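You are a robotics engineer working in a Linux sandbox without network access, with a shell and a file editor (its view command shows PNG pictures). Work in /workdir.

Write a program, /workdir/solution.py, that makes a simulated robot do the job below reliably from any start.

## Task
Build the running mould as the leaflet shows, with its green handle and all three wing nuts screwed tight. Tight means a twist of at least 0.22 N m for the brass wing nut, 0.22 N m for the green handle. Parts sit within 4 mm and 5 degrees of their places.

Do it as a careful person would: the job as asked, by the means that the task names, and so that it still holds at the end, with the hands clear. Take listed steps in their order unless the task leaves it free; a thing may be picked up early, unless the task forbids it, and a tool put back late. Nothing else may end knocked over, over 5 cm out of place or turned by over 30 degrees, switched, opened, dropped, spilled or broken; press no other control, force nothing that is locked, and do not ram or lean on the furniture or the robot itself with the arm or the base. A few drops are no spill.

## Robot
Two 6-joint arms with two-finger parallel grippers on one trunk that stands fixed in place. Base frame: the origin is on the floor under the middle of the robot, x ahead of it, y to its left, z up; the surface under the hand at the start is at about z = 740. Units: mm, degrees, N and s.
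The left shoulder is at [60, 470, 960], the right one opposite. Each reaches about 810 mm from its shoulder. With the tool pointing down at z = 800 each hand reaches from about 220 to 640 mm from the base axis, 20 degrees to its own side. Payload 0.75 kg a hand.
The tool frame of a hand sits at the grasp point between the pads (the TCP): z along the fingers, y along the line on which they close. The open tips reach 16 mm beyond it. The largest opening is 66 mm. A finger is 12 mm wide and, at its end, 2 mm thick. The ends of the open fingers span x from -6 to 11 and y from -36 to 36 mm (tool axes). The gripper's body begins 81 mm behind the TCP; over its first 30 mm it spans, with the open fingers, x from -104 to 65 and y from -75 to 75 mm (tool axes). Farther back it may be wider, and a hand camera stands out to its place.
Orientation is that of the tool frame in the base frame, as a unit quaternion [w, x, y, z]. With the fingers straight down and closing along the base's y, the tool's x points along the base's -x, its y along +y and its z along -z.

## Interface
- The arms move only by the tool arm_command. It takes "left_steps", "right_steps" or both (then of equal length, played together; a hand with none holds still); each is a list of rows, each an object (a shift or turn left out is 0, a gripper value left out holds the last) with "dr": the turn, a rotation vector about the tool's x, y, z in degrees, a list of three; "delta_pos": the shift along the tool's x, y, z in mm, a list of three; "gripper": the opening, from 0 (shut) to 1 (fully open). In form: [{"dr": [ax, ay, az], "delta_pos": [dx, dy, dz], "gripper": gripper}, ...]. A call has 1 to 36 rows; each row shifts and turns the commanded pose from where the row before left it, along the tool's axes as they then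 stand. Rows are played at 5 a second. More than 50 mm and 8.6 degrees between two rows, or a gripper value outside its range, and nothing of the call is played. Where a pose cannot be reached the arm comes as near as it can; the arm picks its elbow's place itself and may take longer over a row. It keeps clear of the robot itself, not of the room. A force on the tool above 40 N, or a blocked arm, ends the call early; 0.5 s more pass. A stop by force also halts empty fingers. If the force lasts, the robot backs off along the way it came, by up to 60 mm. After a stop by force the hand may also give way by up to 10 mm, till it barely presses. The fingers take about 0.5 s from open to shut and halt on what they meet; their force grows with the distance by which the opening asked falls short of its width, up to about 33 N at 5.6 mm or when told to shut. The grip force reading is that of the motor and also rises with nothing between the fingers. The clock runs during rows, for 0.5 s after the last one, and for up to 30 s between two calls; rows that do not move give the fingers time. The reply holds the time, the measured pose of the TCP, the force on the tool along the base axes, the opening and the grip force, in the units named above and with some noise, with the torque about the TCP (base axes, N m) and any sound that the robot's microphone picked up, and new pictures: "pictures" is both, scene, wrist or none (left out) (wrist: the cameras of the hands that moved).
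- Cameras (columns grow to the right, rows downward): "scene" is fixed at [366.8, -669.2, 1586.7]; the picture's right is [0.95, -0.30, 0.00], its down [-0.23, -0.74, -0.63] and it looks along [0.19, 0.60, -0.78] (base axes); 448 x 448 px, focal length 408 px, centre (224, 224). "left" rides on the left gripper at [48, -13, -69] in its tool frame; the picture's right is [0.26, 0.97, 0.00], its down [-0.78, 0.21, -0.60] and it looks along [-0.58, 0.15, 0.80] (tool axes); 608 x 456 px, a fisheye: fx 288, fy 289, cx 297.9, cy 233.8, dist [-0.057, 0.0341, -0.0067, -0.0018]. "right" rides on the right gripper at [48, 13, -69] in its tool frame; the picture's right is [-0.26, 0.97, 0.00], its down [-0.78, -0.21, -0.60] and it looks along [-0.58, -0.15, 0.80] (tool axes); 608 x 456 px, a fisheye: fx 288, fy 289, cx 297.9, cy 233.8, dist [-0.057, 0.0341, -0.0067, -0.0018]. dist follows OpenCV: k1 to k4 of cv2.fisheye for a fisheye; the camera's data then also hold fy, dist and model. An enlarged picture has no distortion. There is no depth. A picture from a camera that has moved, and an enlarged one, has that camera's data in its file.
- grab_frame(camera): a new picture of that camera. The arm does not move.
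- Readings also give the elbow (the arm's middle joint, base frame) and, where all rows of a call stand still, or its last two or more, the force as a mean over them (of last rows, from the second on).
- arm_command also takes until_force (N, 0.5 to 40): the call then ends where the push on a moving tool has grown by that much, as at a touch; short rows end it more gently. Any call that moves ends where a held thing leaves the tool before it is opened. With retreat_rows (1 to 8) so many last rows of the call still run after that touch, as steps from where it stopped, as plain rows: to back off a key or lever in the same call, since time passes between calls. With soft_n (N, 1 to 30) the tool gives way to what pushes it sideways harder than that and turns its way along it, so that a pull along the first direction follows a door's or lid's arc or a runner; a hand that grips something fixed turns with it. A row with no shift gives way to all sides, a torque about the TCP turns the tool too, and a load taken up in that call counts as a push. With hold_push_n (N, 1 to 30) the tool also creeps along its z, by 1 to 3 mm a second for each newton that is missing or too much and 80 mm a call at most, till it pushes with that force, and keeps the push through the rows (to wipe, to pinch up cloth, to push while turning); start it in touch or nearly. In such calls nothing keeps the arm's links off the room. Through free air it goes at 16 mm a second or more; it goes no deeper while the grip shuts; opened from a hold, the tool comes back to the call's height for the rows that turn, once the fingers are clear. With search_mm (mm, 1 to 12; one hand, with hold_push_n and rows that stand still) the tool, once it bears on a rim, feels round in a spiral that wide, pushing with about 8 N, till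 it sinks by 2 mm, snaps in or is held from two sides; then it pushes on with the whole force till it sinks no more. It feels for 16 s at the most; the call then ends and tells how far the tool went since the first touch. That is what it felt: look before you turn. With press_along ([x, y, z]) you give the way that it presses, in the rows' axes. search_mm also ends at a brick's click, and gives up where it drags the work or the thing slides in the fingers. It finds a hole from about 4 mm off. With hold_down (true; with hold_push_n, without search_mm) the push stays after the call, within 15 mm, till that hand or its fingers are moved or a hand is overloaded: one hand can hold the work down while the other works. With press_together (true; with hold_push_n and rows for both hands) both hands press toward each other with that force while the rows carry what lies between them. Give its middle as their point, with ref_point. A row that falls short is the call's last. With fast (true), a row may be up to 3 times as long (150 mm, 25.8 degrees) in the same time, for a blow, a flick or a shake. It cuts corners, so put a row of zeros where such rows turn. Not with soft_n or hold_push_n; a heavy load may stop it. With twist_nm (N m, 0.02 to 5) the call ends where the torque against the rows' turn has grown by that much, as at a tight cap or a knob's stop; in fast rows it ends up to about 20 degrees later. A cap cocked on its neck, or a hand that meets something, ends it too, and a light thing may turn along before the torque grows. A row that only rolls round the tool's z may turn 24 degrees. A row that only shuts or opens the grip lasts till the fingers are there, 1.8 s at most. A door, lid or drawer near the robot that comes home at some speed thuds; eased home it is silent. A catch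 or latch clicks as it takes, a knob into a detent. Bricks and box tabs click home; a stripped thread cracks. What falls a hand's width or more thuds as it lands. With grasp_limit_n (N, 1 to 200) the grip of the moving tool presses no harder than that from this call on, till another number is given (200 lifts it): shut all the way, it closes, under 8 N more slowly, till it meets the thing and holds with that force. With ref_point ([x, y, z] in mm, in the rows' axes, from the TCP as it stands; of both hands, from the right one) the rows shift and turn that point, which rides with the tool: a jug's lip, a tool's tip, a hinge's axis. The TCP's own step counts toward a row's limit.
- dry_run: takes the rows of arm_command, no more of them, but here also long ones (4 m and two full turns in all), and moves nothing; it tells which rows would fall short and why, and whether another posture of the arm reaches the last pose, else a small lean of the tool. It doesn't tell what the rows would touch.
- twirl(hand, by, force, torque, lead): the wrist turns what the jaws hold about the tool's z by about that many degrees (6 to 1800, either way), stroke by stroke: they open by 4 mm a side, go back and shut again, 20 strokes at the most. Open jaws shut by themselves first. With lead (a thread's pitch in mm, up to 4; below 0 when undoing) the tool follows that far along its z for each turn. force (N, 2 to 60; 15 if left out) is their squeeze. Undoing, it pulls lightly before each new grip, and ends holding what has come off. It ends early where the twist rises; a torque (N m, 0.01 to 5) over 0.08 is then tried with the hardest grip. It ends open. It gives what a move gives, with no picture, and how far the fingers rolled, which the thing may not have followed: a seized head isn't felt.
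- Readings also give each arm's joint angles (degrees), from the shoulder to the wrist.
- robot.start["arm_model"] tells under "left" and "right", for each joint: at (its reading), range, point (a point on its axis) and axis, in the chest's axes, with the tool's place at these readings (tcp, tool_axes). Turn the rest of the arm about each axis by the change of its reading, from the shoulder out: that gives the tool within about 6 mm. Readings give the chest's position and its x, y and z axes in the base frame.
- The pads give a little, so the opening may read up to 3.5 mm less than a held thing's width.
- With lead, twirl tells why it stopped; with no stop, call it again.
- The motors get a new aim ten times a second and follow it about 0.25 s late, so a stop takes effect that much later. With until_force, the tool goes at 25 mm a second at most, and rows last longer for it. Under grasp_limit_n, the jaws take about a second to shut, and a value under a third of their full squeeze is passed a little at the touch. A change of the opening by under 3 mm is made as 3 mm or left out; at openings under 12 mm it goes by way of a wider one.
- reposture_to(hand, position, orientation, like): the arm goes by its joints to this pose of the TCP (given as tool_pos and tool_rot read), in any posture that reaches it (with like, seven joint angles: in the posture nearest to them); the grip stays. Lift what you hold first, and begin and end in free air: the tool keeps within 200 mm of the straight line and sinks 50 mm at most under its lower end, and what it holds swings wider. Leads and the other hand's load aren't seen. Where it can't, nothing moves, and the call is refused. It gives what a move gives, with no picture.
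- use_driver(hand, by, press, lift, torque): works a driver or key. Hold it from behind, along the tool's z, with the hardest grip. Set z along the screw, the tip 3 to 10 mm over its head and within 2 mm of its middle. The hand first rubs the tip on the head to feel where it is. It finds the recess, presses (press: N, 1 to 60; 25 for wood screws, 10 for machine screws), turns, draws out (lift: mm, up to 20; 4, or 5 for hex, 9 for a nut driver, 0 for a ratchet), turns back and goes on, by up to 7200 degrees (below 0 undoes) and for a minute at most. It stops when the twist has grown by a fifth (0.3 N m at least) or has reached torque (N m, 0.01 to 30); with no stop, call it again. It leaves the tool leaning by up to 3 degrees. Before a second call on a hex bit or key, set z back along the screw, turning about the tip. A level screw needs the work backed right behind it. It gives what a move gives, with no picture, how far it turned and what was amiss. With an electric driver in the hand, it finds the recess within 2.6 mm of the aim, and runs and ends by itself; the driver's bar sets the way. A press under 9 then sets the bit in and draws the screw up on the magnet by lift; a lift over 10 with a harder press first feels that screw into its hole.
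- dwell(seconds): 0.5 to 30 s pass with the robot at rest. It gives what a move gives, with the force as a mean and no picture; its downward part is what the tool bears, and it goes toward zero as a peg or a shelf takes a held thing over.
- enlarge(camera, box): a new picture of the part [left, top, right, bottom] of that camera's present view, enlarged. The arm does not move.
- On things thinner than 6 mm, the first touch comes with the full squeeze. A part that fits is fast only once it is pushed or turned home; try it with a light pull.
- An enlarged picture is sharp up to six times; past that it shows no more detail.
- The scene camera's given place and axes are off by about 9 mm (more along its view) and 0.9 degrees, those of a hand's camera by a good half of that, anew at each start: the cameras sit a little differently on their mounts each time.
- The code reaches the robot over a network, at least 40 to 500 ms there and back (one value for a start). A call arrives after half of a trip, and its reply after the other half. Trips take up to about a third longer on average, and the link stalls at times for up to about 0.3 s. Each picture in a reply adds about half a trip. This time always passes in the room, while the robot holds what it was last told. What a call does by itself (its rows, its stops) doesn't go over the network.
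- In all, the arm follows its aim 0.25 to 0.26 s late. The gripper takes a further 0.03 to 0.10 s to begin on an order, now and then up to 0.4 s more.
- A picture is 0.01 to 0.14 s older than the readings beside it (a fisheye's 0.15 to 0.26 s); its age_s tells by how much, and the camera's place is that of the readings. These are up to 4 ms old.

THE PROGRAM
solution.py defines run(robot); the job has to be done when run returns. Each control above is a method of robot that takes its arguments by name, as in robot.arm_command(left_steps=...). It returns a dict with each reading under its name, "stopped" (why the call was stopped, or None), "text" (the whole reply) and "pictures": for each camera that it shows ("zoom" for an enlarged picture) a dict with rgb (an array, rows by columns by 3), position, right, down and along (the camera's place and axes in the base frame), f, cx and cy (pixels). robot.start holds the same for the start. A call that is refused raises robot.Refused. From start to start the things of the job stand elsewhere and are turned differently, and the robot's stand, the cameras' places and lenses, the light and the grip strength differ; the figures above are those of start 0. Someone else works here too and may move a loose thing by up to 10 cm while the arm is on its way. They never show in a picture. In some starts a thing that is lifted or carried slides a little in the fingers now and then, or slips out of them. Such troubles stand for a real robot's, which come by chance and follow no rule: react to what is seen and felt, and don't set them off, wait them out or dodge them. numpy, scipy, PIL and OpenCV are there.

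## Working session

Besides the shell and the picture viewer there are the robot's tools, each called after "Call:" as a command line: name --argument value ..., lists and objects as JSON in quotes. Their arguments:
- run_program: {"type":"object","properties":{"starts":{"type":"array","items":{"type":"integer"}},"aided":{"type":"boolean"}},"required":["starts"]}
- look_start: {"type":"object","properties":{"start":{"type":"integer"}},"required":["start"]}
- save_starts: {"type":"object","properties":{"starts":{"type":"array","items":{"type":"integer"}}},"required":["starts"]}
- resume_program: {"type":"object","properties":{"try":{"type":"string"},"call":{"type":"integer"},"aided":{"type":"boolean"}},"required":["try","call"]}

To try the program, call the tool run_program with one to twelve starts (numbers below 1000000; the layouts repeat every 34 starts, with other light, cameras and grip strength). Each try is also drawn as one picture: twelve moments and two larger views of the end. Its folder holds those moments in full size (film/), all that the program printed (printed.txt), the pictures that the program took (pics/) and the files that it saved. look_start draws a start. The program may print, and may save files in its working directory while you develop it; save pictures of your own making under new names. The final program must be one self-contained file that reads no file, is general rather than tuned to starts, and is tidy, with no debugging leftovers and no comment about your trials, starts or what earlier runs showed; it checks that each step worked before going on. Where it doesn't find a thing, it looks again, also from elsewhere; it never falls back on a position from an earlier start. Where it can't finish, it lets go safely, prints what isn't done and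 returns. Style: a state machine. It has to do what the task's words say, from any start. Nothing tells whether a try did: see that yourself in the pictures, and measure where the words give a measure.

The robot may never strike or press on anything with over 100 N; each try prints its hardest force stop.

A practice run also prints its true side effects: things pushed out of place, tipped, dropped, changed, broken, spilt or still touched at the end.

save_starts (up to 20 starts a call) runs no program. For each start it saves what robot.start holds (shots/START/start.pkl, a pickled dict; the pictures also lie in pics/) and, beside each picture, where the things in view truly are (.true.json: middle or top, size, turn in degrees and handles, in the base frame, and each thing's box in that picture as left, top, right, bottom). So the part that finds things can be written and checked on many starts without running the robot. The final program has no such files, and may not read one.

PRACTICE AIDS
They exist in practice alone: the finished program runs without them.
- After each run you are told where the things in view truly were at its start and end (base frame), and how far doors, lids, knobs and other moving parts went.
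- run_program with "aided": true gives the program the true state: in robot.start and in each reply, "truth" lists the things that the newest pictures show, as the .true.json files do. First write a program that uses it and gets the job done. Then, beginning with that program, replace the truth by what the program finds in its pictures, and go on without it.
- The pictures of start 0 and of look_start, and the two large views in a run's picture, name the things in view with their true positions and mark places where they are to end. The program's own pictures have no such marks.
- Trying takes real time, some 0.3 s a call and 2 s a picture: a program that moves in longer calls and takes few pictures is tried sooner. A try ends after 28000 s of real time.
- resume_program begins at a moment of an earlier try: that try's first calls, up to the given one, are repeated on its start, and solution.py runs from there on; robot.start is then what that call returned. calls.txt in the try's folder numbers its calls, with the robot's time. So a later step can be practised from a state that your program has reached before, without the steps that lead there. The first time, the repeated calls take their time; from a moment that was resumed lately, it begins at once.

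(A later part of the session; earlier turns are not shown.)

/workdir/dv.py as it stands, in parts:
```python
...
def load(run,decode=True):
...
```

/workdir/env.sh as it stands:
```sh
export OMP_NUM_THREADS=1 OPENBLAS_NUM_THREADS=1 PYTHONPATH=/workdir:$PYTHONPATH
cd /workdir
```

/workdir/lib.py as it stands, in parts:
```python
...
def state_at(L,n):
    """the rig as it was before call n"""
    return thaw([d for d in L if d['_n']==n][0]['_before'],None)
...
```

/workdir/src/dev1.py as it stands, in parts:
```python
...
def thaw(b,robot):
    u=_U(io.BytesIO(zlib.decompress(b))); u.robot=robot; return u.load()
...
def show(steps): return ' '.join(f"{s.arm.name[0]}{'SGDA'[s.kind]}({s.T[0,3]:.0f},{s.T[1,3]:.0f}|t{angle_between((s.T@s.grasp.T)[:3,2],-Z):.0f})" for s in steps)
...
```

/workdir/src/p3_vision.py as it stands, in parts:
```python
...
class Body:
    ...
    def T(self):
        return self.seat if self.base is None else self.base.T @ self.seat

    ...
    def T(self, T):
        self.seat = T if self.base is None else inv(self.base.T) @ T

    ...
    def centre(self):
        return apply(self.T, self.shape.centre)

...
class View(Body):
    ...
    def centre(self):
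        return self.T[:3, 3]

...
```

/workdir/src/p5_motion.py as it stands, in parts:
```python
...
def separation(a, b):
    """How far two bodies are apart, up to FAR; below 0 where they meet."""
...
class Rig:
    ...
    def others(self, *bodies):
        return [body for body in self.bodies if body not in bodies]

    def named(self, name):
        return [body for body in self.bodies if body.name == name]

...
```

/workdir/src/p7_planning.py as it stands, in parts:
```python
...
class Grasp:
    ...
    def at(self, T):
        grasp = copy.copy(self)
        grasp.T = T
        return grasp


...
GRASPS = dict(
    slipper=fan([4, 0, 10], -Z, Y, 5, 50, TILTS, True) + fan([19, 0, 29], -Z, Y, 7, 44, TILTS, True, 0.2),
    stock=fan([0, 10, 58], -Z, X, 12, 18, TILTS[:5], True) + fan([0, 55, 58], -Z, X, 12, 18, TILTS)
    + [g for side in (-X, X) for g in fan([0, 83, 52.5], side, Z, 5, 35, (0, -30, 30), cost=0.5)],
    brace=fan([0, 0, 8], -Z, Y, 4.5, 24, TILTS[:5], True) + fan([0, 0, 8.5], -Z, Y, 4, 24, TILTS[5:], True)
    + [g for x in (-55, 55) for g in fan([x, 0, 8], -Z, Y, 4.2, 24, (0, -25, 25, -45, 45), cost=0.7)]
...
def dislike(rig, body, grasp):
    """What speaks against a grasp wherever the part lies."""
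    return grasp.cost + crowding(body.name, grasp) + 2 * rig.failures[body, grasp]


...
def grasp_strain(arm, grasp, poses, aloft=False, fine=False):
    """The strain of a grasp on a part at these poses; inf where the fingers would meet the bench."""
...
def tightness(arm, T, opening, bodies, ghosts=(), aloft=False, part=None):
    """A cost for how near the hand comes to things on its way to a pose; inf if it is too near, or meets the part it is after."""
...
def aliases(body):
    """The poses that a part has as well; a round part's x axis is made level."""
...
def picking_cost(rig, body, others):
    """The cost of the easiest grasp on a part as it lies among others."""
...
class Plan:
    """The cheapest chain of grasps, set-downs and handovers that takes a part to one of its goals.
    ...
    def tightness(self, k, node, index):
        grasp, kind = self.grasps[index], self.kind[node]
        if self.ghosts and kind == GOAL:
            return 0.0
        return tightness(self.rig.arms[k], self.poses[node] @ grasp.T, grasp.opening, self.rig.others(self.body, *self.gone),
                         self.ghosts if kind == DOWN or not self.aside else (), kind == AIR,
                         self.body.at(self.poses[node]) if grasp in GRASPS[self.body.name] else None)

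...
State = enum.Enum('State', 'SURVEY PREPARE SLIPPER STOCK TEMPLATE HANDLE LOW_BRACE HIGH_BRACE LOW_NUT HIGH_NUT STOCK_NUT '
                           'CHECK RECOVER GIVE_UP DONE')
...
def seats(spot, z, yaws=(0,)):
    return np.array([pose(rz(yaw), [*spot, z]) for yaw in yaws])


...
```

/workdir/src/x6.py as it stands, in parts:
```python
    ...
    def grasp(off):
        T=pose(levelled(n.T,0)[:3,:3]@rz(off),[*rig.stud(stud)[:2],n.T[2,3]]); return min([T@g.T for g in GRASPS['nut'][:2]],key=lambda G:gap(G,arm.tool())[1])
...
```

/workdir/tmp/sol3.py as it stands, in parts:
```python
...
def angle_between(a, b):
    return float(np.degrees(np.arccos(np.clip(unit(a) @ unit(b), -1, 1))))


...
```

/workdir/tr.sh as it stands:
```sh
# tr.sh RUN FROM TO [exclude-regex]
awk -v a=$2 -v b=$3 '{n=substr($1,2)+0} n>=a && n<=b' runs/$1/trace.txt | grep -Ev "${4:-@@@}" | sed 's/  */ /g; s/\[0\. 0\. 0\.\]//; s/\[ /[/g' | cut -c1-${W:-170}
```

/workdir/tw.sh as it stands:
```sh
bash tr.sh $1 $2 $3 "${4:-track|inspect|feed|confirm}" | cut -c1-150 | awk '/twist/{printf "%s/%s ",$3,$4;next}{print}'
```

```bash
. /workdir/env.sh; cd /workdir; timeout 300 python - <<'E'
from lib import *
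L=dv.load('045_start25',False)
rig=state_at(L,432)
h=rig.named('handle')[0]; print(h.T.round(2)); print([t for t in L[431]['truth'] or L[430]['truth'] if 'handle' in t['name']])
for b in rig.bodies: print(b.name,b.centre.round(),round(separation(h,b)))
P=aliases(h); print(len(P))
for arm in rig.arms:
  for i,g in enumerate(GRASPS['handle']):
    c=grasp_strain(arm,g,P)
    if np.isfinite(c).any():
        print(arm.name,i,angle_between(g.T[:3,2],-Z).round(),c.min().round(1),dislike(rig,h,g),min(tightness(arm,T@g.T,g.opening,rig.others(h),part=h.at(T)) for T in P[np.isfinite(c)]))
print(picking_cost(rig,h,rig.others(h)))
p=Plan(rig,h,rig.seats(State.HANDLE)); print(p.total,show(p.steps))
E
for n in nut handle; do timeout 250 python t_g.py $n $(ls runs | grep -E '^0(41|42|43|44|45)_') | sed 's/  */ /g; s/\[ /[/g' | cut -c1-170; done
```

```text
[[   0.3    -0.95    0.01  478.16]
 [  -0.95   -0.3    -0.02 -131.55]
 [   0.02   -0.     -1.    783.93]
 [   0.      0.      0.      1.  ]]
[{'name': 'green handle', 'centre': [483.0, -132.0, 762.0], 'size': [36.0, 36.0, 44.0], 'yaw': -75.0, 'tilt': 180, 'foot_top_z': [740.0, 784.0]}]
leaflet [766. -80. 874.] 40
stock [388.  42. 792.] 40
slipper [348.  -8. 792.] 31
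brace [ 331. -436.  746.] 40
brace [ 442. -195.  746.] 40
template [396.  52. 777.] 40
rest [357. 315. 781.] 40
handle [ 478. -132.  762.] 0
nut [ 457. -401.  748.] 40
nut [ 271. -206.  747.] 40
nut [ 665. -350.  747.] 40
12
041_start3 694 r tip [0. -3. 12.] z [0. -0.7 -0.7] y [-1. 0. 0.] w 41/39.6/39.6 [(0, 749.0)] [(0, 749.0)] [(0, 749.0)] 0.70 0.68
041_start3 718 r tip [0. -2. 7.] z [0. -0. -1.] y [-1. 0. 0.] w 41/39.6/39.6 [(0, 749.0)] [(0, 750.0)] [(0, 795.0)] 0.64 0.76 0.75
041_start3 931 r tip [0. -2. 7.] z [0. 0. -1.] y [-1. 0. 0.] w 41/39.6/39.6 [(0, 749.0)] [(0, 750.0)] [(0, 794.0)] 0.64 0.82 0.79
041_start3 1086 r tip [-0. -2. 5.] z [-0. -1. 0.] y [0. 0. 1.] w 11/8.6/8.6 [(90, 747.0)] [(90, 747.0)] [(90, 793.0)] 0.72 0.73
041_start3 1204 r tip [-1. -1. 5.] z [-0. -1. 0.] y [0. 0. 1.] w 11/8.6/8.6 [(121, 746.0)] [(90, 748.0)] [(90, 792.0)] 0.51 0.49
041_start3 1321 r tip [-0. -1. 5.] z [-0. -1. 0.] y [0. 0. 1.] w 11/8.6/8.6 [(90, 747.0)] [(90, 747.0)] [(90, 792.0)] 0.73 0.69
041_start3 1346 l tip [0. -3. 5.] z [0. -0. -1.] y [-1. 0. 0.] w 41/39.6/39.4 [(57, 975.0)] [(57, 975.0)] [(57, 976.0)] 0.84 0.76
041_start3 1377 r tip [0. -4. 5.] z [0. 0. -1.] y [-1. 0. 0.] w 41/39.1/39.1 [(0, 834.0)] [(0, 834.0)] [(0, 834.0)] 0.75 0.80 0.77
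042_start3 722 r tip [0. -3. 7.] z [-0. 0. -1.] y [-1. -0. 0.] w 41/39.6/39.6 [] [(1, 927.0)] [(0, 877.0)] 0.77
043_start1 134 r tip [0. -1. 12.] z [0. -0.7 -0.7] y [-1. 0. 0.] w 41/39.6/39.6 [(90, 748.0)] [(90, 748.0)] [(90, 748.0)] 0.67 0.66
043_start1 158 r tip [0. -3. 12.] z [0. -0.7 -0.7] y [-1. 0. 0.] w 41/39.6/39.6 [(0, 749.0)] [(0, 750.0)] [(0, 794.0)] 0.67 0.64
043_start1 1574 r tip [0. -2. 12.] z [0. -0.7 -0.7] y [1. 0. 0.] w 41/39.6/39.6 [(0, 749.0)] [(0, 750.0)] [(0, 795.0)] 0.72 0.70
043_start1 1599 l tip [0. 3. 7.] z [0. -0. -1.] y [1. 0. 0.] w 41/39.6/39.6 [(0, 749.0)] [(0, 750.0)] [(0, 796.0)] 0.61 0.79 0.74
043_start6 83 r tip [0. -1. 12.] z [0. -0.7 -0.7] y [-1. 0. 0.] w 41/39.4/39.4 [(90, 748.0)] [(90, 748.0)] [(90, 791.0)] 0.79 0.73
043_start6 246 r tip [1. -2. 5.] z [0. -1. 0.] y [0. 0. 1.] w 11/8.5/8.5 [(90, 748.0)] [(90, 748.0)] [(90, 795.0)] 0.86 0.77 0.80
043_start6 263 l tip [0. -2. 7.] z [0. 0. -1.] y [-1. 0. 0.] w 41/39.4/39.4 [(57, 974.0)] [(57, 974.0)] [(57, 975.0)] 0.80 0.61
043_start6 817 l tip [0. 3. 7.] z [0. -0. -1.] y [1. 0. 0.] w 41/39.4/39.4 [(0, 749.0)] [(0, 750.0)] [(0, 797.0)] 0.63 0.79 0.80
043_start6 978 r tip [0. 1. 6.] z [0. -0. -1.] y [1. 0. 0.] w 41/39.4/39.4 [(0, 749.0)] [(0, 750.0)] [(0, 794.0)] 0.72 0.81 0.79
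043_start6 1149 r tip [0. -2. 12.] z [0. -0.7 -0.7] y [-1. 0. 0.] w 41/39.4/0.0 [(90, 748.0)] [(90, 748.0)] [(121, 746.0)] 
043_start9 1017 r tip [0. -2. 5.] z [0. -1. 0.] y [0. 0. -1.] w 11/8.6/8.6 [(90, 748.0)] [(90, 748.0)] [(90, 748.0)] 0.63 0.77
043_start9 1038 l tip [0. -4. 7.] z [0. -0. -1.] y [-1. 0. 0.] w 41/39.5/39.5 [(57, 977.0)] [(57, 977.0)] [(57, 977.0)] 0.75 0.85 0.82
043_start9 1197 r tip [0. -2. 12.] z [0. -0.7 -0.7] y [-1. 0. 0.] w 41/39.5/39.5 [(90, 748.0)] [(90, 748.0)] [(90, 795.0)] 0.65 0.62
043_start9 1225 r tip [0. -3. 7.] z [0. 0. -1.] y [-1. 0. 0.] w 41/39.5/39.5 [(0, 749.0)] [(0, 750.0)] [(0, 796.0)] 0.67 0.74 0.74
043_start9 1351 r tip [0. 1. 7.] z [0. -0. -1.] y [1. 0. 0.] w 41/39.5/39.5 [(0, 749.0)] [(0, 750.0)] [(0, 796.0)] 0.58 0.75 0.73
045_start1 1082 r tip [0. -2. 12.] z [0. -0.7 -0.7] y [-1. 0. 0.] w 41/39.6/39.6 [(90, 748.0)] [(90, 748.0)] [(90, 748.0)] 0.65 0.69
045_start1 1110 l tip [0. -1. 8.] z [0. 0. -1.] y [-1. 0. 0.] w 41/39.6/39.6 [(0, 749.0)] [(0, 750.0)] [(0, 795.0)] 0.67 0.74 0.73
045_start1 1259 r tip [0. -2. 12.] z [0. -0.7 -0.7] y [-1. 0. 0.] w 41/39.6/39.6 [(90, 748.0)] [(90, 748.0)] [(90, 793.0)] 0.64 0.67
045_start1 1286 l tip [0. 3. 6.] z [0. -0. -1.] y [1. 0. 0.] w 41/38.6/38.6 [(0, 749.0)] [(0, 751.0)] [(0, 796.0)] 0.60 0.73 0.74
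045_start1 1443 r tip [-0. -1. 5.] z [-0.3 -1. 0. ] y [0. 0. 1.] w 11/8.6/8.6 [(90, 748.0)] [(89, 749.0)] [(88, 797.0)] 0.75 0.76 0.64
045_start1 1461 l tip [0. 2. 12.] z [0. 0.7 -0.7] y [-1. 0. 0.] w 41/39.6/39.6 [(54, 975.0)] [(54, 975.0)] [(54, 975.0)] 0.64 0.61
045_start1 1489 l tip [0. 3. 6.] z [0. -0. -1.] y [1. 0. 0.] w 41/39.6/39.6 [(0, 749.0)] [(0, 750.0)] [(0, 795.0)] 0.67 0.74 0.75
045_start14 906 r tip [0. -7. 14.] z [0. -1. 0.] y [-1. 0. 0.] w 41/39.4/39.4 [(90, 748.0)] [(90, 748.0)] [(90, 748.0)] 0.87 0.85
045_start14 929 r tip [1. -1. 5.] z [0. -1. 0.] y [0. 0. -1.] w 11/8.7/8.7 [(90, 748.0)] [(90, 748.0)] [(90, 748.0)] 0.81 0.82 0.78
045_start14 946 l tip [0. 2. 12.] z [0. 0.7 -0.7] y [-1. 0. 0.] w 41/39.4/39.4 [(57, 975.0)] [(57, 975.0)] [(57, 975.0)] 0.78 0.79
045_start14 976 r tip [0. 2. 8.] z [0. 0. -1.] y [1. 0. 0.] w 41/39.4/39.4 [(0, 749.0)] [(0, 751.0)] [(0, 795.0)] 0.77 0.83 0.80
045_start14 1141 r tip [0. -2. 12.] z [0. -0.7 -0.7] y [-1. 0. 0.] w 41/39.4/39.4 [(90, 748.0)] [(90, 748.0)] [(90, 793.0)] 0.76 0.71
045_start14 1164 r tip [0. 3. 7.] z [0. 0. -1.] y [1. 0. 0.] w 41/39.4/39.4 [(0, 749.0)] [(0, 750.0)] [(0, 795.0)] 0.65 0.65 0.61
045_start14 1258 r tip [0. 3. 6.] z [0. 0. -1.] y [1. 0. 0.] w 41/39.4/39.4 [(0, 749.0)] [(0, 750.0)] [(0, 794.0)] 0.62 0.76 0.76
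045_start14 1412 r tip [0. -3. 12.] z [0. -0.7 -0.7] y [-1. 0. 0.] w 41/39.4/39.4 [(90, 748.0)] [(90, 748.0)] [(90, 792.0)] 0.78 0.71
045_start14 1435 r tip [0. -3. 7.] z [0. 0. -1.] y [-1. 0. 0.] w 41/39.4/39.4 [(0, 749.0)] [(0, 750.0)] [(0, 794.0)] 0.74 0.57 0.59
045_start14 1529 r tip [0. 3. 6.] z [0. 0. -1.] y [1. 0. 0.] w 41/39.4/39.4 [(0, 749.0)] [(0, 750.0)] [(0, 795.0)] 0.70 0.75 0.62
045_start14 1625 r tip [0. 2. 6.] z [0. -0. -1.] y [1. 0. 0.] w 41/39.4/39.4 [(0, 749.0)] [(0, 750.0)] [(0, 794.0)] 0.62 0.83 0.80 0.79
045_start16 830 r tip [1. -2. 5.] z [0. -1. 0.] y [0. 0. 1.] w 11/8.5/8.5 [(90, 748.0)] [(90, 748.0)] [(90, 792.0)] 0.75 0.73 0.72
045_start16 848 l tip [0. 3. 13.] z [0. 0.7 -0.7] y [-1. 0. 0.] w 41/39.6/39.6 [(57, 976.0)] [(57, 976.0)] [(57, 976.0)] 0.72 0.75
045_start16 873 l tip [0. 2. 6.] z [0. -0. -1.] y [1. 0. 0.] w 41/39.6/39.6 [(0, 749.0)] [(0, 750.0)] [(0, 795.0)] 0.62 0.84 0.83
045_start16 1021 r tip [0. -2. 5.] z [0. -1. 0.] y [0. 0. 1.] w 11/8.5/8.5 [(90, 748.0)] [(90, 748.0)] [(90, 792.0)] 0.75 0.71 0.73
045_start16 1038 l tip [0. 2. 12.] z [0. 0.7 -0.7] y [-1. 0. 0.] w 41/39.6/39.6 [(57, 976.0)] [(57, 976.0)] [(57, 976.0)] 0.73 0.64
045_start16 1063 r tip [0. 2. 7.] z [0. -0. -1.] y [1. 0. 0.] w 41/39.6/39.6 [(0, 749.0)] [(0, 750.0)] [(0, 793.0)] 0.60 0.70 0.64
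045_start16 1159 r tip [0. 3. 6.] z [0. -0. -1.] y [1. 0. 0.] w 41/39.6/39.6 [(0, 749.0)] [(0, 750.0)] [(0, 793.0)] 0.67 0.79 0.78
045_start16 1391 r tip [6. 4. 5.] z [0.7 -0.7 0. ] y [0. 0. -1.] w 9.5/8.1/8.1 [(90, 748.0)] [(91, 748.0)] [(90, 791.0)] 0.73 0.74 0.74
045_start16 1410 l tip [0. 3. 12.] z [0. 0.7 -0.7] y [-1. 0. 0.] w 41/39.6/39.6 [(47, 934.0)] [(46, 934.0)] [(46, 934.0)] 0.74 0.79
045_start16 1436 l tip [0. 2. 6.] z [0. -0. -1.] y [1. 0. 0.] w 41/39.6/39.6 [(0, 749.0)] [(0, 750.0)] [(0, 794.0)] 0.63 0.82 0.79
045_start4 912 r tip [0. -2. 12.] z [0. -0.7 -0.7] y [-1. 0. 0.] w 41/39.5/39.5 [(90, 748.0)] [(90, 748.0)] [(90, 792.0)] 0.75 0.65
045_start4 938 r tip [0. -2. 6.] z [0. 0. -1.] y [-1. 0. 0.] w 41/39.5/39.5 [(0, 749.0)] [(0, 750.0)] [(0, 794.0)] 0.68 0.83 0.80
045_start4 1184 r tip [5. 3. 5.] z [0.8 -0.6 0. ] y [0. 0. -1.] w 9.5/8.4/8.4 [(90, 748.0)] [(90, 748.0)] [(90, 795.0)] 0.69 0.66
045_start4 1209 r tip [1. -2. 5.] z [0. -1. 0.] y [0. 0. 1.] w 11/8.7/8.7 [(90, 747.0)] [(91, 747.0)] [(91, 791.0)] 0.81 0.76
045_start4 1230 l tip [0. 3. 13.] z [0. 0.7 -0.7] y [1. 0. 0.] w 41/39.5/39.5 [(13, 928.0)] [(13, 928.0)] [(13, 927.0)] 0.70 0.68
045_start4 1256 l tip [0. 3. 6.] z [0. 0. -1.] y [1. 0. 0.] w 41/39.5/39.5 [(0, 749.0)] [(0, 750.0)] [(0, 795.0)] 0.63 0.78 0.76
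045_start4 1351 r tip [0. -1. 11.] z [0. -0.7 -0.7] y [-1. 0. 0.] w 41/39.5/39.5 [(90, 748.0)] [(90, 749.0)] [(91, 794.0)] 0.77 0.75
045_start4 1381 l tip [0. 2. 7.] z [0. -0. -1.] y [1. 0. 0.] w 41/39.5/39.5 [(0, 834.0)] [(0, 834.0)] [(0, 834.0)] 0.74 0.79 0.79
045_start4 1542 l tip [0. 3. 6.] z [0. 0. -1.] y [1. 0. 0.] w 41/39.5/39.5 [(0, 749.0)] [(1, 750.0)] [(0, 795.0)] 0.77 0.82 0.82
045_start9 114 r tip [-0. -2. 5.] z [0. -1. 0.] y [0. 0. -1.] w 11/8.6/8.6 [(90, 748.0)] [(90, 748.0)] [(90, 748.0)] 0.62 0.77 0.77
045_start9 131 l tip [0. 1. 11.] z [0. 0.7 -0.7] y [1. 0. 0.] w 41/39.5/39.5 [(57, 974.0)] [(57, 974.0)] [(57, 975.0)] 0.77 0.67
041_start3 385 r tip [1. -2. 23.] z [-0. -0. -1.] y [-1. -0. 0.] w 36/34.1/34.1 [] [(1, 861.0)] [(1, 861.0)] 0.77 0.78
043_start1 990 r tip [0. -8. 30.] z [0. -1. -0.2] y [-1. 0. 0.] w 36/34.3/34.3 [(77, 757.0)] [(77, 757.0)] [(77, 801.0)] 0.75 0.73
043_start1 1013 l tip [0. -4. 25.] z [0. -0.4 -0.9] y [-1. 0. 0.] w 36/34.3/34.3 [(75, 756.0)] [(75, 757.0)] [(75, 801.0)] 0.82 0.84
043_start1 1037 l tip [0. -2. 24.] z [0. 0. -1.] y [-1. 0. 0.] w 36/34.3/34.3 [(0, 762.0)] [(0, 762.0)] [(0, 808.0)] 0.78 0.73 0.75
043_start25 776 r tip [0. -7. 34.] z [0. -1. 0.3] y [-1. 0. 0.] w 36/34.6/0.0 [(77, 757.0)] [(77, 757.0)] [(180, 762.0)] 
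043_start4 180 r tip [0. -7. 29.] z [0. -1. -0.2] y [-1. 0. 0.] w 36/34.6/34.6 [(77, 757.0)] [(77, 757.0)] [(77, 802.0)] 0.74 0.71
043_start4 327 l tip [0. -4. 25.] z [0. -0.6 -0.8] y [-1. 0. 0.] w 36/34.2/34.2 [(76, 756.0)] [(76, 757.0)] [(76, 800.0)] 0.88 0.86
043_start6 478 r tip [0. -6. 27.] z [0. -0.8 -0.6] y [-1. 0. 0.] w 36/34.3/34.3 [(77, 757.0)] [(77, 757.0)] [(77, 802.0)] 0.80 0.84
043_start6 503 r tip [0. 3. 23.] z [0. -0. -1.] y [1. 0. 0.] w 36/34.0/34.0 [(0, 762.0)] [(0, 762.0)] [(0, 807.0)] 0.87 0.81 0.85
043_start9 114 r tip [0. -6. 27.] z [0. -0.8 -0.6] y [1. 0. 0.] w 36/34.2/34.2 [(77, 757.0)] [(77, 757.0)] [(77, 800.0)] 0.72 0.69
043_start9 140 l tip [0. 5. 26.] z [0. 0.6 -0.8] y [1. 0. 0.] w 36/33.9/33.9 [(0, 762.0)] [(0, 762.0)] [(0, 806.0)] 0.89 0.87
043_start9 444 l tip [0. -6. 28.] z [0. -0.8 -0.6] y [-1. 0. 0.] w 36/34.1/34.1 [(77, 757.0)] [(77, 757.0)] [(77, 801.0)] 0.85 0.87
043_start9 468 l tip [0. -2. 25.] z [0. -0.4 -0.9] y [-1. 0. 0.] w 36/34.2/34.2 [(75, 756.0)] [(75, 756.0)] [(75, 801.0)] 0.85 0.89
043_start9 495 l tip [0. 3. 23.] z [0. 0. -1.] y [1. 0. 0.] w 36/34.1/34.1 [(0, 762.0)] [(0, 762.0)] [(0, 806.0)] 0.82 0.68 0.72
043_start9 595 l tip [0. 3. 24.] z [0. 0. -1.] y [1. 0. 0.] w 36/34.1/34.1 [(0, 762.0)] [(0, 762.0)] [(0, 805.0)] 0.81 0.80 0.79
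045_start1 657 r tip [0. -7. 29.] z [0. -1. -0.2] y [-1. 0. 0.] w 36/34.3/34.3 [(77, 757.0)] [(77, 757.0)] [(77, 801.0)] 0.73 0.67
045_start1 685 l tip [0. -3. 25.] z [0. -0.6 -0.8] y [-1. 0. 0.] w 36/34.3/34.3 [(75, 756.0)] [(76, 757.0)] [(76, 803.0)] 0.82 0.85
045_start1 710 l tip [0. 3. 24.] z [0. -0. -1.] y [1. 0. 0.] w 36/34.3/34.3 [(0, 762.0)] [(0, 762.0)] [(1, 808.0)] 0.78 0.73 0.72
045_start14 84 r tip [-2. -4. 28.] z [-0.3 -0.7 -0.6] y [-0.9 0. 0.4] w 39/35.7/35.7 [(77, 757.0)] [(77, 757.0)] [(77, 803.0)] 0.75 0.86
045_start14 531 r tip [0. -2. 24.] z [0. 0. -1.] y [-1. 0. 0.] w 36/34.2/34.2 [(0, 762.0)] [(0, 762.0)] [(0, 806.0)] 0.74 0.77 0.82
045_start16 81 l tip [0. -4. 26.] z [0. -0.8 -0.6] y [-1. 0. 0.] w 36/34.0/34.0 [(77, 757.0)] [(77, 757.0)] [(78, 802.0)] 0.83 0.83
045_start16 349 l tip [0. -2. 25.] z [0. -0.4 -0.9] y [-1. 0. 0.] w 36/34.0/34.0 [(75, 756.0)] [(75, 756.0)] [(75, 801.0)] 0.88 0.89
045_start16 374 l tip [0. 2. 23.] z [0. -0. -1.] y [1. 0. 0.] w 36/34.0/34.0 [(0, 762.0)] [(0, 762.0)] [(0, 806.0)] 0.76 0.78 0.80
045_start25 347 r tip [1. -4. 22.] z [0. -1. 0.] y [0. 0. -1.] w 44/43.3/43.3 [(77, 757.0)] [(77, 757.0)] [(77, 802.0)] 0.68
045_start4 459 r tip [0. -7. 30.] z [0. -1. -0.2] y [-1. 0. 0.] w 36/34.6/32.7 [(77, 757.0)] [(77, 757.0)] [(77, 792.0)] 0.71 0.72
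045_start4 483 l tip [0. -4. 26.] z [0. -0.6 -0.8] y [-1. 0. 0.] w 36/34.2/34.2 [(75, 756.0)] [(76, 757.0)] [(76, 805.0)] 0.89 0.89
045_start4 509 l tip [0. 4. 23.] z [0. 0. -1.] y [1. 0. 0.] w 36/34.2/34.2 [(0, 762.0)] [(0, 762.0)] [(0, 807.0)] 0.77 0.79 0.79Traceback (most recent call last):
  File "<stdin>", line 11, in <module>
AttributeError: 'float' object has no attribute 'round'
```

```bash
. /workdir/env.sh; cd /workdir; timeout 300 python - <<'E'
from lib import *
L=dv.load('045_start25',False)
for n in (432,552,680):
  rig=state_at(L,n)
  h=rig.named('handle')[0]; print(h.T[:3].round(2))
  P=aliases(h); print(len(P))
  for arm in rig.arms:
    for i,g in enumerate(GRASPS['handle']):
      c=grasp_strain(arm,g,P)
      if np.isfinite(c).any():
        print(arm.name,i,round(angle_between(g.T[:3,2],-Z)),c.min().round(1),dislike(rig,h,g),min(tightness(arm,T@g.T,g.opening,rig.others(h),part=h.at(T)) for T in P[np.isfinite(c)]))
  print(picking_cost(rig,h,rig.others(h)))
  p=Plan(rig,h,rig.seats(State.HANDLE)); print(p.total,show(p.steps))
E
```

```text
[[   0.3    -0.95    0.01  478.16]
 [  -0.95   -0.3    -0.02 -131.55]
 [   0.02   -0.     -1.    783.93]]
12
right 24 125 0.2 0.625 inf
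right 26 150 0.0 0.8405044972896576 inf
right 27 150 0.0 0.7531997109763324 inf
right 28 150 0.0 0.7531997109763324 0.0
right 29 150 0.0 0.8405044972896576 0.0
right 30 170 0.0 1.1142562985420228 inf
right 31 170 0.0 1.4774293661117555 inf
right 32 170 0.0 1.4774293661117555 0.0
right 33 170 0.0 1.1142562985420228 0.002783861323144793
0.7991331677268634
inf 
[[   0.6    -0.8    -0.01  545.91]
 [  -0.8    -0.6     0.   -176.51]
 [  -0.01    0.     -1.    784.07]]
12
right 23 125 0.1 0.625 inf
right 24 125 0.2 0.625 0.19226109833358848
right 26 150 0.0 0.8405044972896576 0.0
right 27 150 0.0 0.7531997109763324 0.0
right 28 150 0.1 0.7531997109763324 0.0
right 29 150 0.1 0.8405044972896576 0.0
right 30 170 0.0 1.1142562985420228 0.0
right 31 170 0.0 1.4774293661117555 0.0
right 32 170 0.0 1.4774293661117555 0.0
right 33 170 0.0 1.1142562985420228 0.0
0.7931637697205854
inf 
[[  0.63  -0.77  -0.   593.48]
 [ -0.77  -0.63   0.   -53.44]
 [ -0.    -0.    -1.   784.54]]
12
right 23 125 0.3 0.625 inf
right 24 125 0.3 0.625 0.0
right 26 150 0.4 0.8405044972896576 inf
right 27 150 0.1 0.7531997109763324 0.0
right 28 150 0.2 0.7531997109763324 0.0
right 29 150 0.4 0.8405044972896576 0.0
0.8043669165685406
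inf 
```

```bash
. /workdir/env.sh; cd /workdir; cat > t_n.py <<'E'
"""python t_n.py RUN.. : roll of the nut in the fingers over time, for each grasp on the wing tips"""
from lib import *
for run in sys.argv[1:]:
    L=dv.load(run,False); cur={}; t=0
    for i,d in enumerate(L[:-1]):
        t=d.get('t') or t
        if d['_name']!='grab_frame' or not L[i+1].get('_before'): continue
        rig=thaw(L[i+1]['_before'],None)
        for a in rig.arms:
            on=a.load and a.load.name=='nut' and a.grasp.final
            if on and a.name==d['_kw']['camera']:
                z=a.hold[:3,2]
                cur.setdefault(a.name,[d['_n'],t,[]])[2].append(f'{t-cur[a.name][1]:.0f}:{np.degrees(z[1]):.0f},{np.degrees(z[0]):.0f}')
                cur[a.name].append(a.width); z0=a.hold[2,3]
                cur[a.name].append(z0)
            elif not on and a.name in cur:
                c=cur.pop(a.name); print(run,c[0],a.name[0],f'z {c[4]:.1f}>{c[-1]:.1f} w {c[3]}>{c[-2]}',' '.join(c[2][:12]))
E
timeout 500 python t_n.py 041_start3 043_start1 043_start6 043_start9 045_start1 045_start14 045_start16 045_start4
```

```text
041_start3 721 r z 23.0>22.7 w 39.6>39.6 0:0,-0 12:0,-0 16:0,-0 19:0,1 22:0,1 25:-0,1 27:-0,2 42:0,2
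041_start3 934 r z 23.2>23.6 w 39.6>39.6 0:-0,-1 13:-0,-0 18:0,-0 21:-0,-0 24:0,-0 26:-0,0 29:-0,1 32:0,1 47:0,2
041_start3 1350 l z 21.4>21.8 w 39.4>39.4 0:-0,0 16:-0,-0
041_start3 1380 r z 20.9>18.9 w 39.1>38.4 0:0,0 14:0,1 20:1,-0 24:1,-0 26:1,-0 29:0,8
043_start1 1602 l z 21.8>15.6 w 39.6>37.2 0:1,0 17:0,1 22:1,1 25:1,0 28:1,0 31:1,1 34:1,2 38:1,3 53:2,4 56:2,5 60:2,4
043_start6 267 l z 22.7>22.9 w 39.4>39.4 0:-0,-0 10:-0,-0
043_start6 820 l z 21.9>17.7 w 39.4>37.7 0:-0,-0 7:-0,0 12:-1,0 14:-0,1 17:-1,-0 20:-1,2 23:-1,3 26:-1,4 29:-1,5 43:-0,6 46:-1,5 49:-1,5
043_start6 981 r z 21.7>23.0 w 39.4>39.4 0:-0,0 8:0,0 16:0,-0 19:0,0 21:0,-0 24:0,0 26:0,0 28:0,0 42:0,1
043_start9 1042 l z 22.6>22.4 w 39.5>39.5 0:-0,0 22:-0,0 26:-0,-0 28:-0,-0 31:-0,-0 34:-0,3 38:0,3 40:0,3 43:-0,4 58:0,4
043_start9 1228 r z 23.7>24.8 w 39.5>39.1 0:0,-1 13:1,-1 17:1,-1 20:1,-0 23:1,-1 26:0,-0 28:1,-1 31:3,1 35:4,1 38:6,-3 57:6,-3
043_start9 1354 r z 23.2>25.3 w 39.5>39.5 0:0,0 8:1,-1 16:1,-1 19:1,-1 21:1,-1 24:1,-1 27:1,-1 30:1,-1 33:0,-1 36:0,-0 39:0,0 54:0,1
045_start1 1113 l z 25.0>23.3 w 39.6>39.6 0:1,-1 14:1,-0 18:1,-0 21:1,-0 24:2,-0 26:2,1 30:2,2 34:2,2 48:3,3
045_start1 1289 l z 19.5>16.4 w 38.6>37.4 0:-0,0 17:-0,1 21:-0,0 24:-0,0 27:-1,0 30:-0,1 33:-0,2 37:-0,3 52:0,4 55:-0,3 60:-0,4
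045_start1 1492 l z 22.6>22.0 w 39.6>39.6 0:-1,-0 7:-1,0 11:-0,-0 14:-0,-0 17:-0,-0 20:0,1 24:1,2 28:1,3 43:1,3
045_start14 979 r z 23.0>22.6 w 39.4>39.4 0:-0,-0 11:0,-0 18:0,-1 20:0,-1 23:-0,-1 25:-0,-0 27:-0,0 30:-0,1 44:-0,1
045_start14 1167 r z 22.2>21.5 w 39.4>38.6 0:-0,0 8:8,-0 17:11,0
045_start14 1261 r z 21.7>21.9 w 39.4>39.4 0:0,0 8:1,-0 14:1,-0 17:1,-0 19:1,-0 21:1,0 24:1,0 38:1,1 41:1,0 43:1,1
045_start14 1438 r z 22.9>20.8 w 39.4>38.4 0:0,-1 17:6,-0 24:11,0
045_start14 1532 r z 22.6>20.2 w 39.4>38.6 0:0,-0 16:7,-0 23:12,0
045_start14 1628 r z 22.1>22.7 w 39.4>38.9 0:-0,-0 8:-4,-1 12:-4,-1 15:-4,-1 17:-5,-1 19:-8,6 22:-8,6 39:-9,6
045_start16 876 l z 22.1>23.2 w 39.6>39.6 0:-0,0 7:-1,-0 12:-0,-0 15:-0,-0 19:-0,0 23:0,1 26:0,1 42:1,2
045_start16 1066 r z 23.0>24.3 w 39.6>38.9 0:0,0 8:4,-1 25:9,-1
045_start16 1162 r z 23.2>23.1 w 39.6>39.6 0:0,-0 17:1,-0 21:1,-1 26:1,-1 29:1,-1 32:0,2 36:0,2 40:-0,2 43:0,3 59:-0,3
045_start16 1439 l z 22.0>22.2 w 39.6>39.6 0:0,0 8:-0,-0 12:-0,-0 15:-0,-1 19:-0,3 23:0,3 27:0,4 43:1,5
045_start4 941 r z 22.6>22.3 w 39.5>39.5 0:-0,-0 15:1,-1 20:0,-0 23:0,-1 25:1,-0 28:1,0 30:1,1 45:1,1
045_start4 1259 l z 22.7>22.5 w 39.5>39.1 0:-0,-0 8:-6,0 21:-7,0
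045_start4 1384 l z 21.9>21.8 w 39.5>39.5 0:-0,-1 9:-0,-0 13:0,-1 16:0,-0 18:0,-0 21:0,0 24:1,0 26:0,1 29:0,2 43:0,3 46:0,2 50:0,2
045_start4 1545 l z 21.6>14.4 w 39.5>36.5 0:-0,-0 13:-0,-0 17:0,-0 20:0,-0 22:1,-0 25:0,2 28:0,3 31:1,3 34:0,4 49:1,4
```

```bash
. /workdir/env.sh; cd /workdir; cat t_sl.py; for r in 045_start14 045_start16 045_start4 045_start1; do echo $r; grep inspect runs/$r/trace.txt | sed 's/  */ /g; s/\[ /[/g; s/\[0\. 0\. 0\.\]//' | awk '{gsub(/[\[\]]/,""); m=0; for(i=5;i<=7;i++) if($i>1.8||$i<-1.8) m=1; for(i=8;i<=10;i++) if($i>3||$i<-3) m=1; if(m) print}'; done; bash tr.sh 045_start14 1625 1680 | head -30
```

```text
import re,glob,sys,numpy as np
for f in sorted(glob.glob('runs/04[35]_*/trace.txt')):
    out=[];prev='';tr=[]
    for l in open(f):
        m=re.match(r'\[(\d+)\] inspect (\w+) (\S+) \[(.*?)\] (\S+)',l)
        if m:
            v=np.array(m[4].split(),float)
            if re.search(r'\] nut [lr]G',prev): tr.append(round(v[3],1))
            if np.linalg.norm(v[:3])>2.5 or np.abs(v[3:]).max()>3.4: out.append(f'{m[1]}{m[2][:2]}({np.abs(v[:3]).max():.0f},{"xyz"[np.abs(v[3:]).argmax()]}{np.abs(v[3:]).max():.0f})')
        if 'slipped' in l: out.append('SLIP')
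        if 'track' not in l: prev=l
    print(f[5:16],[float(x) for x in tr],' '.join(out)[:330])
045_start14
90 inspect handle 0.86 1.52 -0.17 1.31 -0.15 3.39 0.53 35.70 
291 inspect stock 0.76 5.12 -0.3 -0.21 0.16 4.26 -0.16 17.30 0.95 0. -1.28
377 inspect template 0.52 -3.12 -5.47 -6.88 1.14 1.91 -2.75 40.50 
395 inspect template 0.80 0.19 2.27 0.75 0.28 0.82 -1.38 22.60 
706 inspect brace 0.85 -2.28 0.58 0.12 -0.52 0.16 -0.19 22.80 
816 inspect brace 0.93 -1.88 0.48 0.74 -0.17 0.27 0.09 22.80 
824 inspect brace 0.81 1.97 0.09 -0.22 -0.43 -0.06 -0.01 22.80 
1170 inspect nut 0.65 -0.25 -2.7 -0.23 8.21 1.11 -2.33 38.60 
1442 inspect nut 0.57 -0.05 -2.29 -1.69 6.25 0.09 -3.55 38.40 
1445 inspect nut 0.59 0.12 -0.6 -0.37 4.38 -0.88 2.44 38.40 
1536 inspect nut 0.75 0.18 -2.04 -1.3 6.67 0.2 -0.98 38.80 
1539 inspect nut 0.62 -0.16 -0.95 -1.18 4.93 -0.68 0.84 38.60 
1631 inspect nut 0.83 0.06 1.13 0.59 -3.52 0.47 1.14 39.30 
045_start16
114 inspect slipper 0.52 -0.81 0.03 4.89 0.36 -3.41 0.28 43.70 
241 inspect template 0.58 -3.02 -5.04 -6.96 0.88 2.31 -2.32 40.00 
639 inspect brace 0.76 -0.64 0.12 -2.13 -1. 0.42 -1.21 22.90 
739 inspect brace 0.92 -1.87 0.36 0.19 0.08 -0.15 0.04 22.90 
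747 inspect brace 0.81 1.82 0.06 -0.87 -0.04 -0.07 0.01 22.90 
1069 inspect nut 0.70 -0.12 -1.24 1.06 3.82 0.8 -1.02 39.20 
1073 inspect nut 0.64 -0.36 -1.58 0.2 4.8 0.59 -0.93 38.90 
045_start4
166 inspect stock 0.85 -2.22 -0.24 0. 0.22 -2.19 -0.1  17.50 0.14 0. -0.45
302 inspect template 0.51 2.95 1.75 1.32 -0.48 -1.45 1.9  40.30 
306 inspect template 0.74 2.27 -0.78 -4.01 1.4 3.02 -0.23 39.50 
462 inspect handle 0.71 -0.83 0.87 9.61 -0.39 1.21 -1.02 32.70 
822 inspect brace 0.63 0.11 -0.19 -2.79 -0.32 -0.18 -0.38 22.80 
827 inspect brace 0.60 0.04 -0.15 -2.79 0.21 -0.25 -0.03 22.80 
1212 inspect nut 0.81 0.16 0.59 0.42 -0.76 -5.55 1.09 8.70 
1262 inspect nut 0.78 0.32 1.63 -0.3 -5.5 -0.33 1.08 39.10 
1354 inspect nut 0.77 -2.24 0.1 0.1 0.27 -0.36 0.28 39.50 
1575 inspect nut 0.82 -0.25 -0.05 -2.58 0.36 -0.6 -0.66 36.50 
045_start1
114 inspect brace 0.83 -1.95 0.34 -0.36 -0.03 0.36 -0.13 22.80 
230 inspect template 0.71 2.47 -0.97 -0.42 0.87 0.04 0.07 22.80 
887 inspect brace 0.90 -2.16 0.44 0.49 -0.01 0.19 0.05 22.80 
1085 inspect nut 0.65 -1.91 0.15 0.69 -0.08 0.01 -0.35 39.60 
1089 inspect nut 0.69 1.34 0.25 -1.86 0.3 1.54 0.19 39.60 
1289 inspect nut 0.60 -0.27 0.42 -2.23 -0.2 -0.56 0.02 38.60 
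1316 inspect nut 0.75 -0.28 -0.14 -1.83 0.37 -1.26 -0.32 37.70 
[1628] inspect nut 0.62 [-0.18 0.48 0.04 -0.1 0.07 0.07] 39.40 
[1628] nut rG(222,-111|t0)
[1631] inspect nut 0.83 [0.06 1.13 0.59 -3.52 0.47 1.14] 39.30 
[1631] track 0.88 298 [1.2 0.19 -0.08 0.19] stock yaw -0.32
[1635] inspect nut 0.80 [-0.03 0.08 0.1 -0.57 0.17 -0.25] 39.30 
[1635] track 0.86 293 [-0.27 -0.14 -0.17 0.13] stock yaw -0.45
[1638] feed [-0.1 -0.8 3.3] tip 0.1
[1641] feed [-0.5 0.6 1.8] tip 0.5
[1644] feed [0.9 -2.4 -0.1] tip 7.5
[1647] inspect nut 0.79 [0.14 0.14 -0.5 -0.66 -0.45 -0.18] 38.90 
[1647] track 0.85 292 [0.26 0.24 -0.18 -0.24] stock yaw -0.30
[1647] Setback screw_on:2588>start_thread:2272 : the nut has tipped in the fingers
[1647] == GIVE_UP cpu 354 wall 3586
[1652] inspect nut 0.67 [-0.24 0.02 0.57 -0.22 -0.1 -0.17] 38.90 
[1658] confirm nut 0.79 [-0.71 -0.47 -0.27 0.57 -0.59 0.23]
```

```bash
. /workdir/env.sh; cd /workdir; W=260 bash tw.sh 045_start1 1130 1760 'inspect|track|feed|confirm|taker' | cut -c1-260
```

```text
[1140] thread -1.64 -2.59 -160.68 39.60
[1144] sight nut 0.76 height -3.13 yaw 146.82 [0.47 0. -0.57 0.37]
[1148] stroke 21.60 181.48 0.13 39.60
[1153] sight nut 0.73 height -3.49 yaw -34.57 [0.31 0.05 -0.01 0.09]
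[1156] stroke 20.13 179.81 0.11 39.60
[1161] sight nut 0.74 height -4.10 yaw 145.47 [0.32 -0.01 -0.03 -0.15]
[1164] stroke 20.01 179.69 0.16 39.60
[1169] sight nut 0.73 height -4.83 yaw -34.11 [0.36 -0.11 -0.04 0.11]
[1174] stroke 20.48 180.08 0.13 39.60
[1179] sight nut 0.73 height -5.39 yaw 145.78 [0.42 -0.11 -0.04 -0.03]
[1182] stroke 20.15 179.43 0.09 39.60
[1187] sight nut 0.73 height -6.08 yaw -33.82 [0.3 -0.16 0.07 -0.17]
[1193] stroke 20.14 179.73 0.12 39.60
[1198] sight nut 0.76 height -6.63 yaw 146.48 [0.42 -0.06 0.02 0.04]
[1203] stroke 20.48 180.18 0.08 39.60
[1208] sight nut 0.73 height -7.38 yaw -33.63 [0.4 -0.08 -0.1 0.07]
[1212] stroke 19.95 63.81 -0.21 39.60
[1223] pressing [-0.16 0.41 1.04] 41.81
[1225] sight nut 0.72 height -7.23 yaw -97.42 [0. 0.09 0.2 0.02]
[1228] sight nut 0.66 height -7.45 yaw -97.42 [0.39 0.07 0.09 -0. ]
9.89/0.05 19.76/0.05 29.88/0.08 39.78/0.26 48.37/0.44 52.93/0.42 56.37/0.64 60.45/0.71 [1239] stroke 35.67 60.45 0.71 22.30
[1242] sight nut 0.73 height -7.37 yaw -119.12 [1.75 -0.18 0.22 38.76]
[1245] == HIGH_NUT cpu 209 wall 2618
[1245] nut rS(301,-309|t45) rD(260,-80|t45) lD(260,-80|t0) lG(306,60|t0)
[1262] nut rD(260,-80|t45) lD(260,-80|t0) lG(306,60|t0)
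[1271] nut lS(260,-80|t2) lG(306,60|t0)
[1289] nut lG(306,60|t0)
[1316] thread -1.26 -2.05 -157.38 37.70
[1319] pull -1.40 1.06 0.09 [-0.51 0. ]
[1326] sight nut 0.76 height -2.95 yaw -47.51 [0.53 -0.41 -0.68 0.32]
[1330] stroke 21.71 181.50 0.07 39.60
[1335] sight nut 0.74 height -3.63 yaw 130.92 [0.41 -0.52 -0.29 -0.06]
[1340] stroke 19.92 179.43 0.07 39.60
[1345] sight nut 0.73 height -4.42 yaw -48.89 [0.5 -0.47 -0.16 -0.38]
[1351] stroke 20.13 179.49 0.10 39.60
[1356] sight nut 0.72 height -5.08 yaw 131.59 [0.49 -0.39 -0. -0.03]
[1359] stroke 20.39 179.77 0.08 39.60
[1364] sight nut 0.68 height -5.45 yaw -48.32 [0.51 -0.45 0.09 -0.14]
[1367] stroke 20.79 180.31 0.08 39.60
[1372] sight nut 0.72 height -6.12 yaw 131.85 [0.5 -0.38 0.08 0.48]
[1375] stroke 20.21 179.69 0.13 39.60
[1380] sight nut 0.68 height -6.68 yaw -47.79 [0.55 -0.33 0.02 0.05]
[1383] stroke 20.93 180.41 0.09 39.60
[1388] sight nut 0.72 height -7.29 yaw 132.22 [0.44 -0.35 0.09 0.42]
[1392] stroke 21.13 71.69 -0.26 39.60
[1404] pressing [0.78 0.06 0.12] 36.34
[1406] sight nut 0.68 height -7.13 yaw 60.17 [0.07 -0.09 0.3 -0.35]
[1409] sight nut 0.67 height -6.40 yaw 60.54 [-0.04 -0.09 0.55 0.37]
9.36/0.09 19.50/0.04 29.44/0.09 39.54/0.18 49.06/0.46 52.78/0.50 56.46/0.62 60.36/0.70 [1423] stroke -86.45 60.36 0.70 22.60
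[1426] sight nut 0.75 height -6.66 yaw 40.93 [0.03 0.7 0.32 40.74]
[1429] == STOCK_NUT cpu 223 wall 3204
[1429] nut rS(575,-92|t15) rA(329,-34|t34) lA(329,-34|t99) lD(580,240|t45) lD(580,240|t0) lG(425,187|t0)
[1446] nut rA(329,-34|t34) lA(329,-34|t99) lD(580,240|t45) lD(580,240|t0) lG(425,187|t0)
[1465] nut lD(540,280|t45) lD(540,280|t0) lG(425,187|t0)
[1475] nut lS(540,279|t1) lG(425,187|t0)
[1492] nut lG(425,187|t1)
[1518] thread -1.18 -2.18 -158.49 39.60
[1522] sight nut 0.71 height -3.29 yaw -24.38 [0.24 0.06 -0.27 -0.05]
[1527] stroke 21.64 181.35 0.10 39.60
[1532] sight nut 0.73 height -4.11 yaw 154.39 [0.4 0.1 -0.17 0.11]
[1535] stroke 20.20 180.12 0.08 39.60
[1540] sight nut 0.72 height -4.70 yaw -25.61 [0.49 0.11 -0.11 0.12]
[1545] stroke 20.32 179.90 0.12 39.10
[1550] sight nut 0.75 height -5.34 yaw 154.50 [0.39 0.11 0.03 0.02]
[1554] stroke 20.70 180.48 0.11 38.90
[1559] sight nut 0.73 height -5.84 yaw -26.05 [0.38 0.09 0.05 -0.08]
[1562] stroke 19.83 179.40 0.08 38.60
[1567] sight nut 0.72 height -6.38 yaw 154.39 [0.3 0.06 0.03 -0.16]
[1572] stroke 21.01 180.69 0.11 39.10
[1577] sight nut 0.71 height -7.09 yaw -26.38 [0.32 0.14 0.03 -0.08]
[1583] stroke 20.40 129.80 -0.19 39.60
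[1596] pressing [0.01 0.85 -0.18] 27.90
[1598] sight nut 0.72 height -6.75 yaw -155.71 [0.34 0.26 0.41 0.47]
[1601] sight nut 0.72 height -6.76 yaw -155.88 [0.19 0.33 0.17 -0.17]
9.92/0.07 19.61/0.06 29.48/0.03 39.78/0.05 49.61/0.14 59.38/0.16 69.63/0.17 79.50/0.17 89.26/0.20 99.70/0.21 109.08/0.22 [1614] stroke 150.91 109.08 0.22 22.10
[1617] sight nut 0.71 height -7.45 yaw 133.83 [0.21 0.87 0.01 38.79]
[1620] Setback screw_on:2593>wrench:2441 : the nut is not tight yet
[1620] == RECOVER cpu 235 wall 3809
[1691] == STOCK_NUT cpu 237 wall 3934
[1695] sight nut 0.72 height -7.24 yaw 133.77 [0.36 0.08 -0.02 -0.06]
[1698] sight nut 0.74 height -7.65 yaw 133.56 [0.38 0.06 -0.04 -0.2 ]
[1701] stroke 0.49 5.44 -0.18 39.60
[1713] pressing [-0.09 -0.08 -0.22] 27.90
[1715] sight nut 0.77 height -6.94 yaw 128.39 [0.5 0.04 0.05 0.27]
[1718] sight nut 0.66 height -7.01 yaw 128.20 [0.27 -0.06 0.34 -0.19]
9.71/0.05 19.78/0.06 29.76/0.05 39.37/0.15 49.19/0.22 59.19/0.24 69.19/0.22 79.29/0.26 89.09/0.31 92.79/0.35 96.80/0.44 100.68/0.51 104.80/0.56 [1733] stroke 74.91 104.80 0.56 22.60
[1736] sight nut 0.66 height -7.57 yaw 62.49 [0.34 -0.25 -0.13 39.1 ]
[1739] == CHECK cpu 238 wall 4071
[1748] STOCK 0.60 [0.38 0.1 -0. 0.41 0.06 0.09]
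[1748] TEMPLATE 0.74 [0.02 -1.46 -0.29 -0.67 -0.18 0.07]
[1748] HANDLE 0.71 [0.21 0.05 0.58 -0.57 0.49 -0.06]
[1748] LOW_BRACE 0.75 [0.38 -0.34 -0.07 -0.55 -0.07 0.23]
[1748] HIGH_BRACE 0.69 [-0.26 0.51 0.42 0.24 0.42 0.34]
[1748] LOW_NUT 0.58 [-0.29 0.1 1.19 0.66 0.42 0.89]
[1748] HIGH_NUT 0.62 [0.05 0.25 0.25 -0.34 0.88 0.21]
[1748] STOCK_NUT 0.66 [0.61 -0.42 0.21 -0.62 -0.17 -0.1 ]
```

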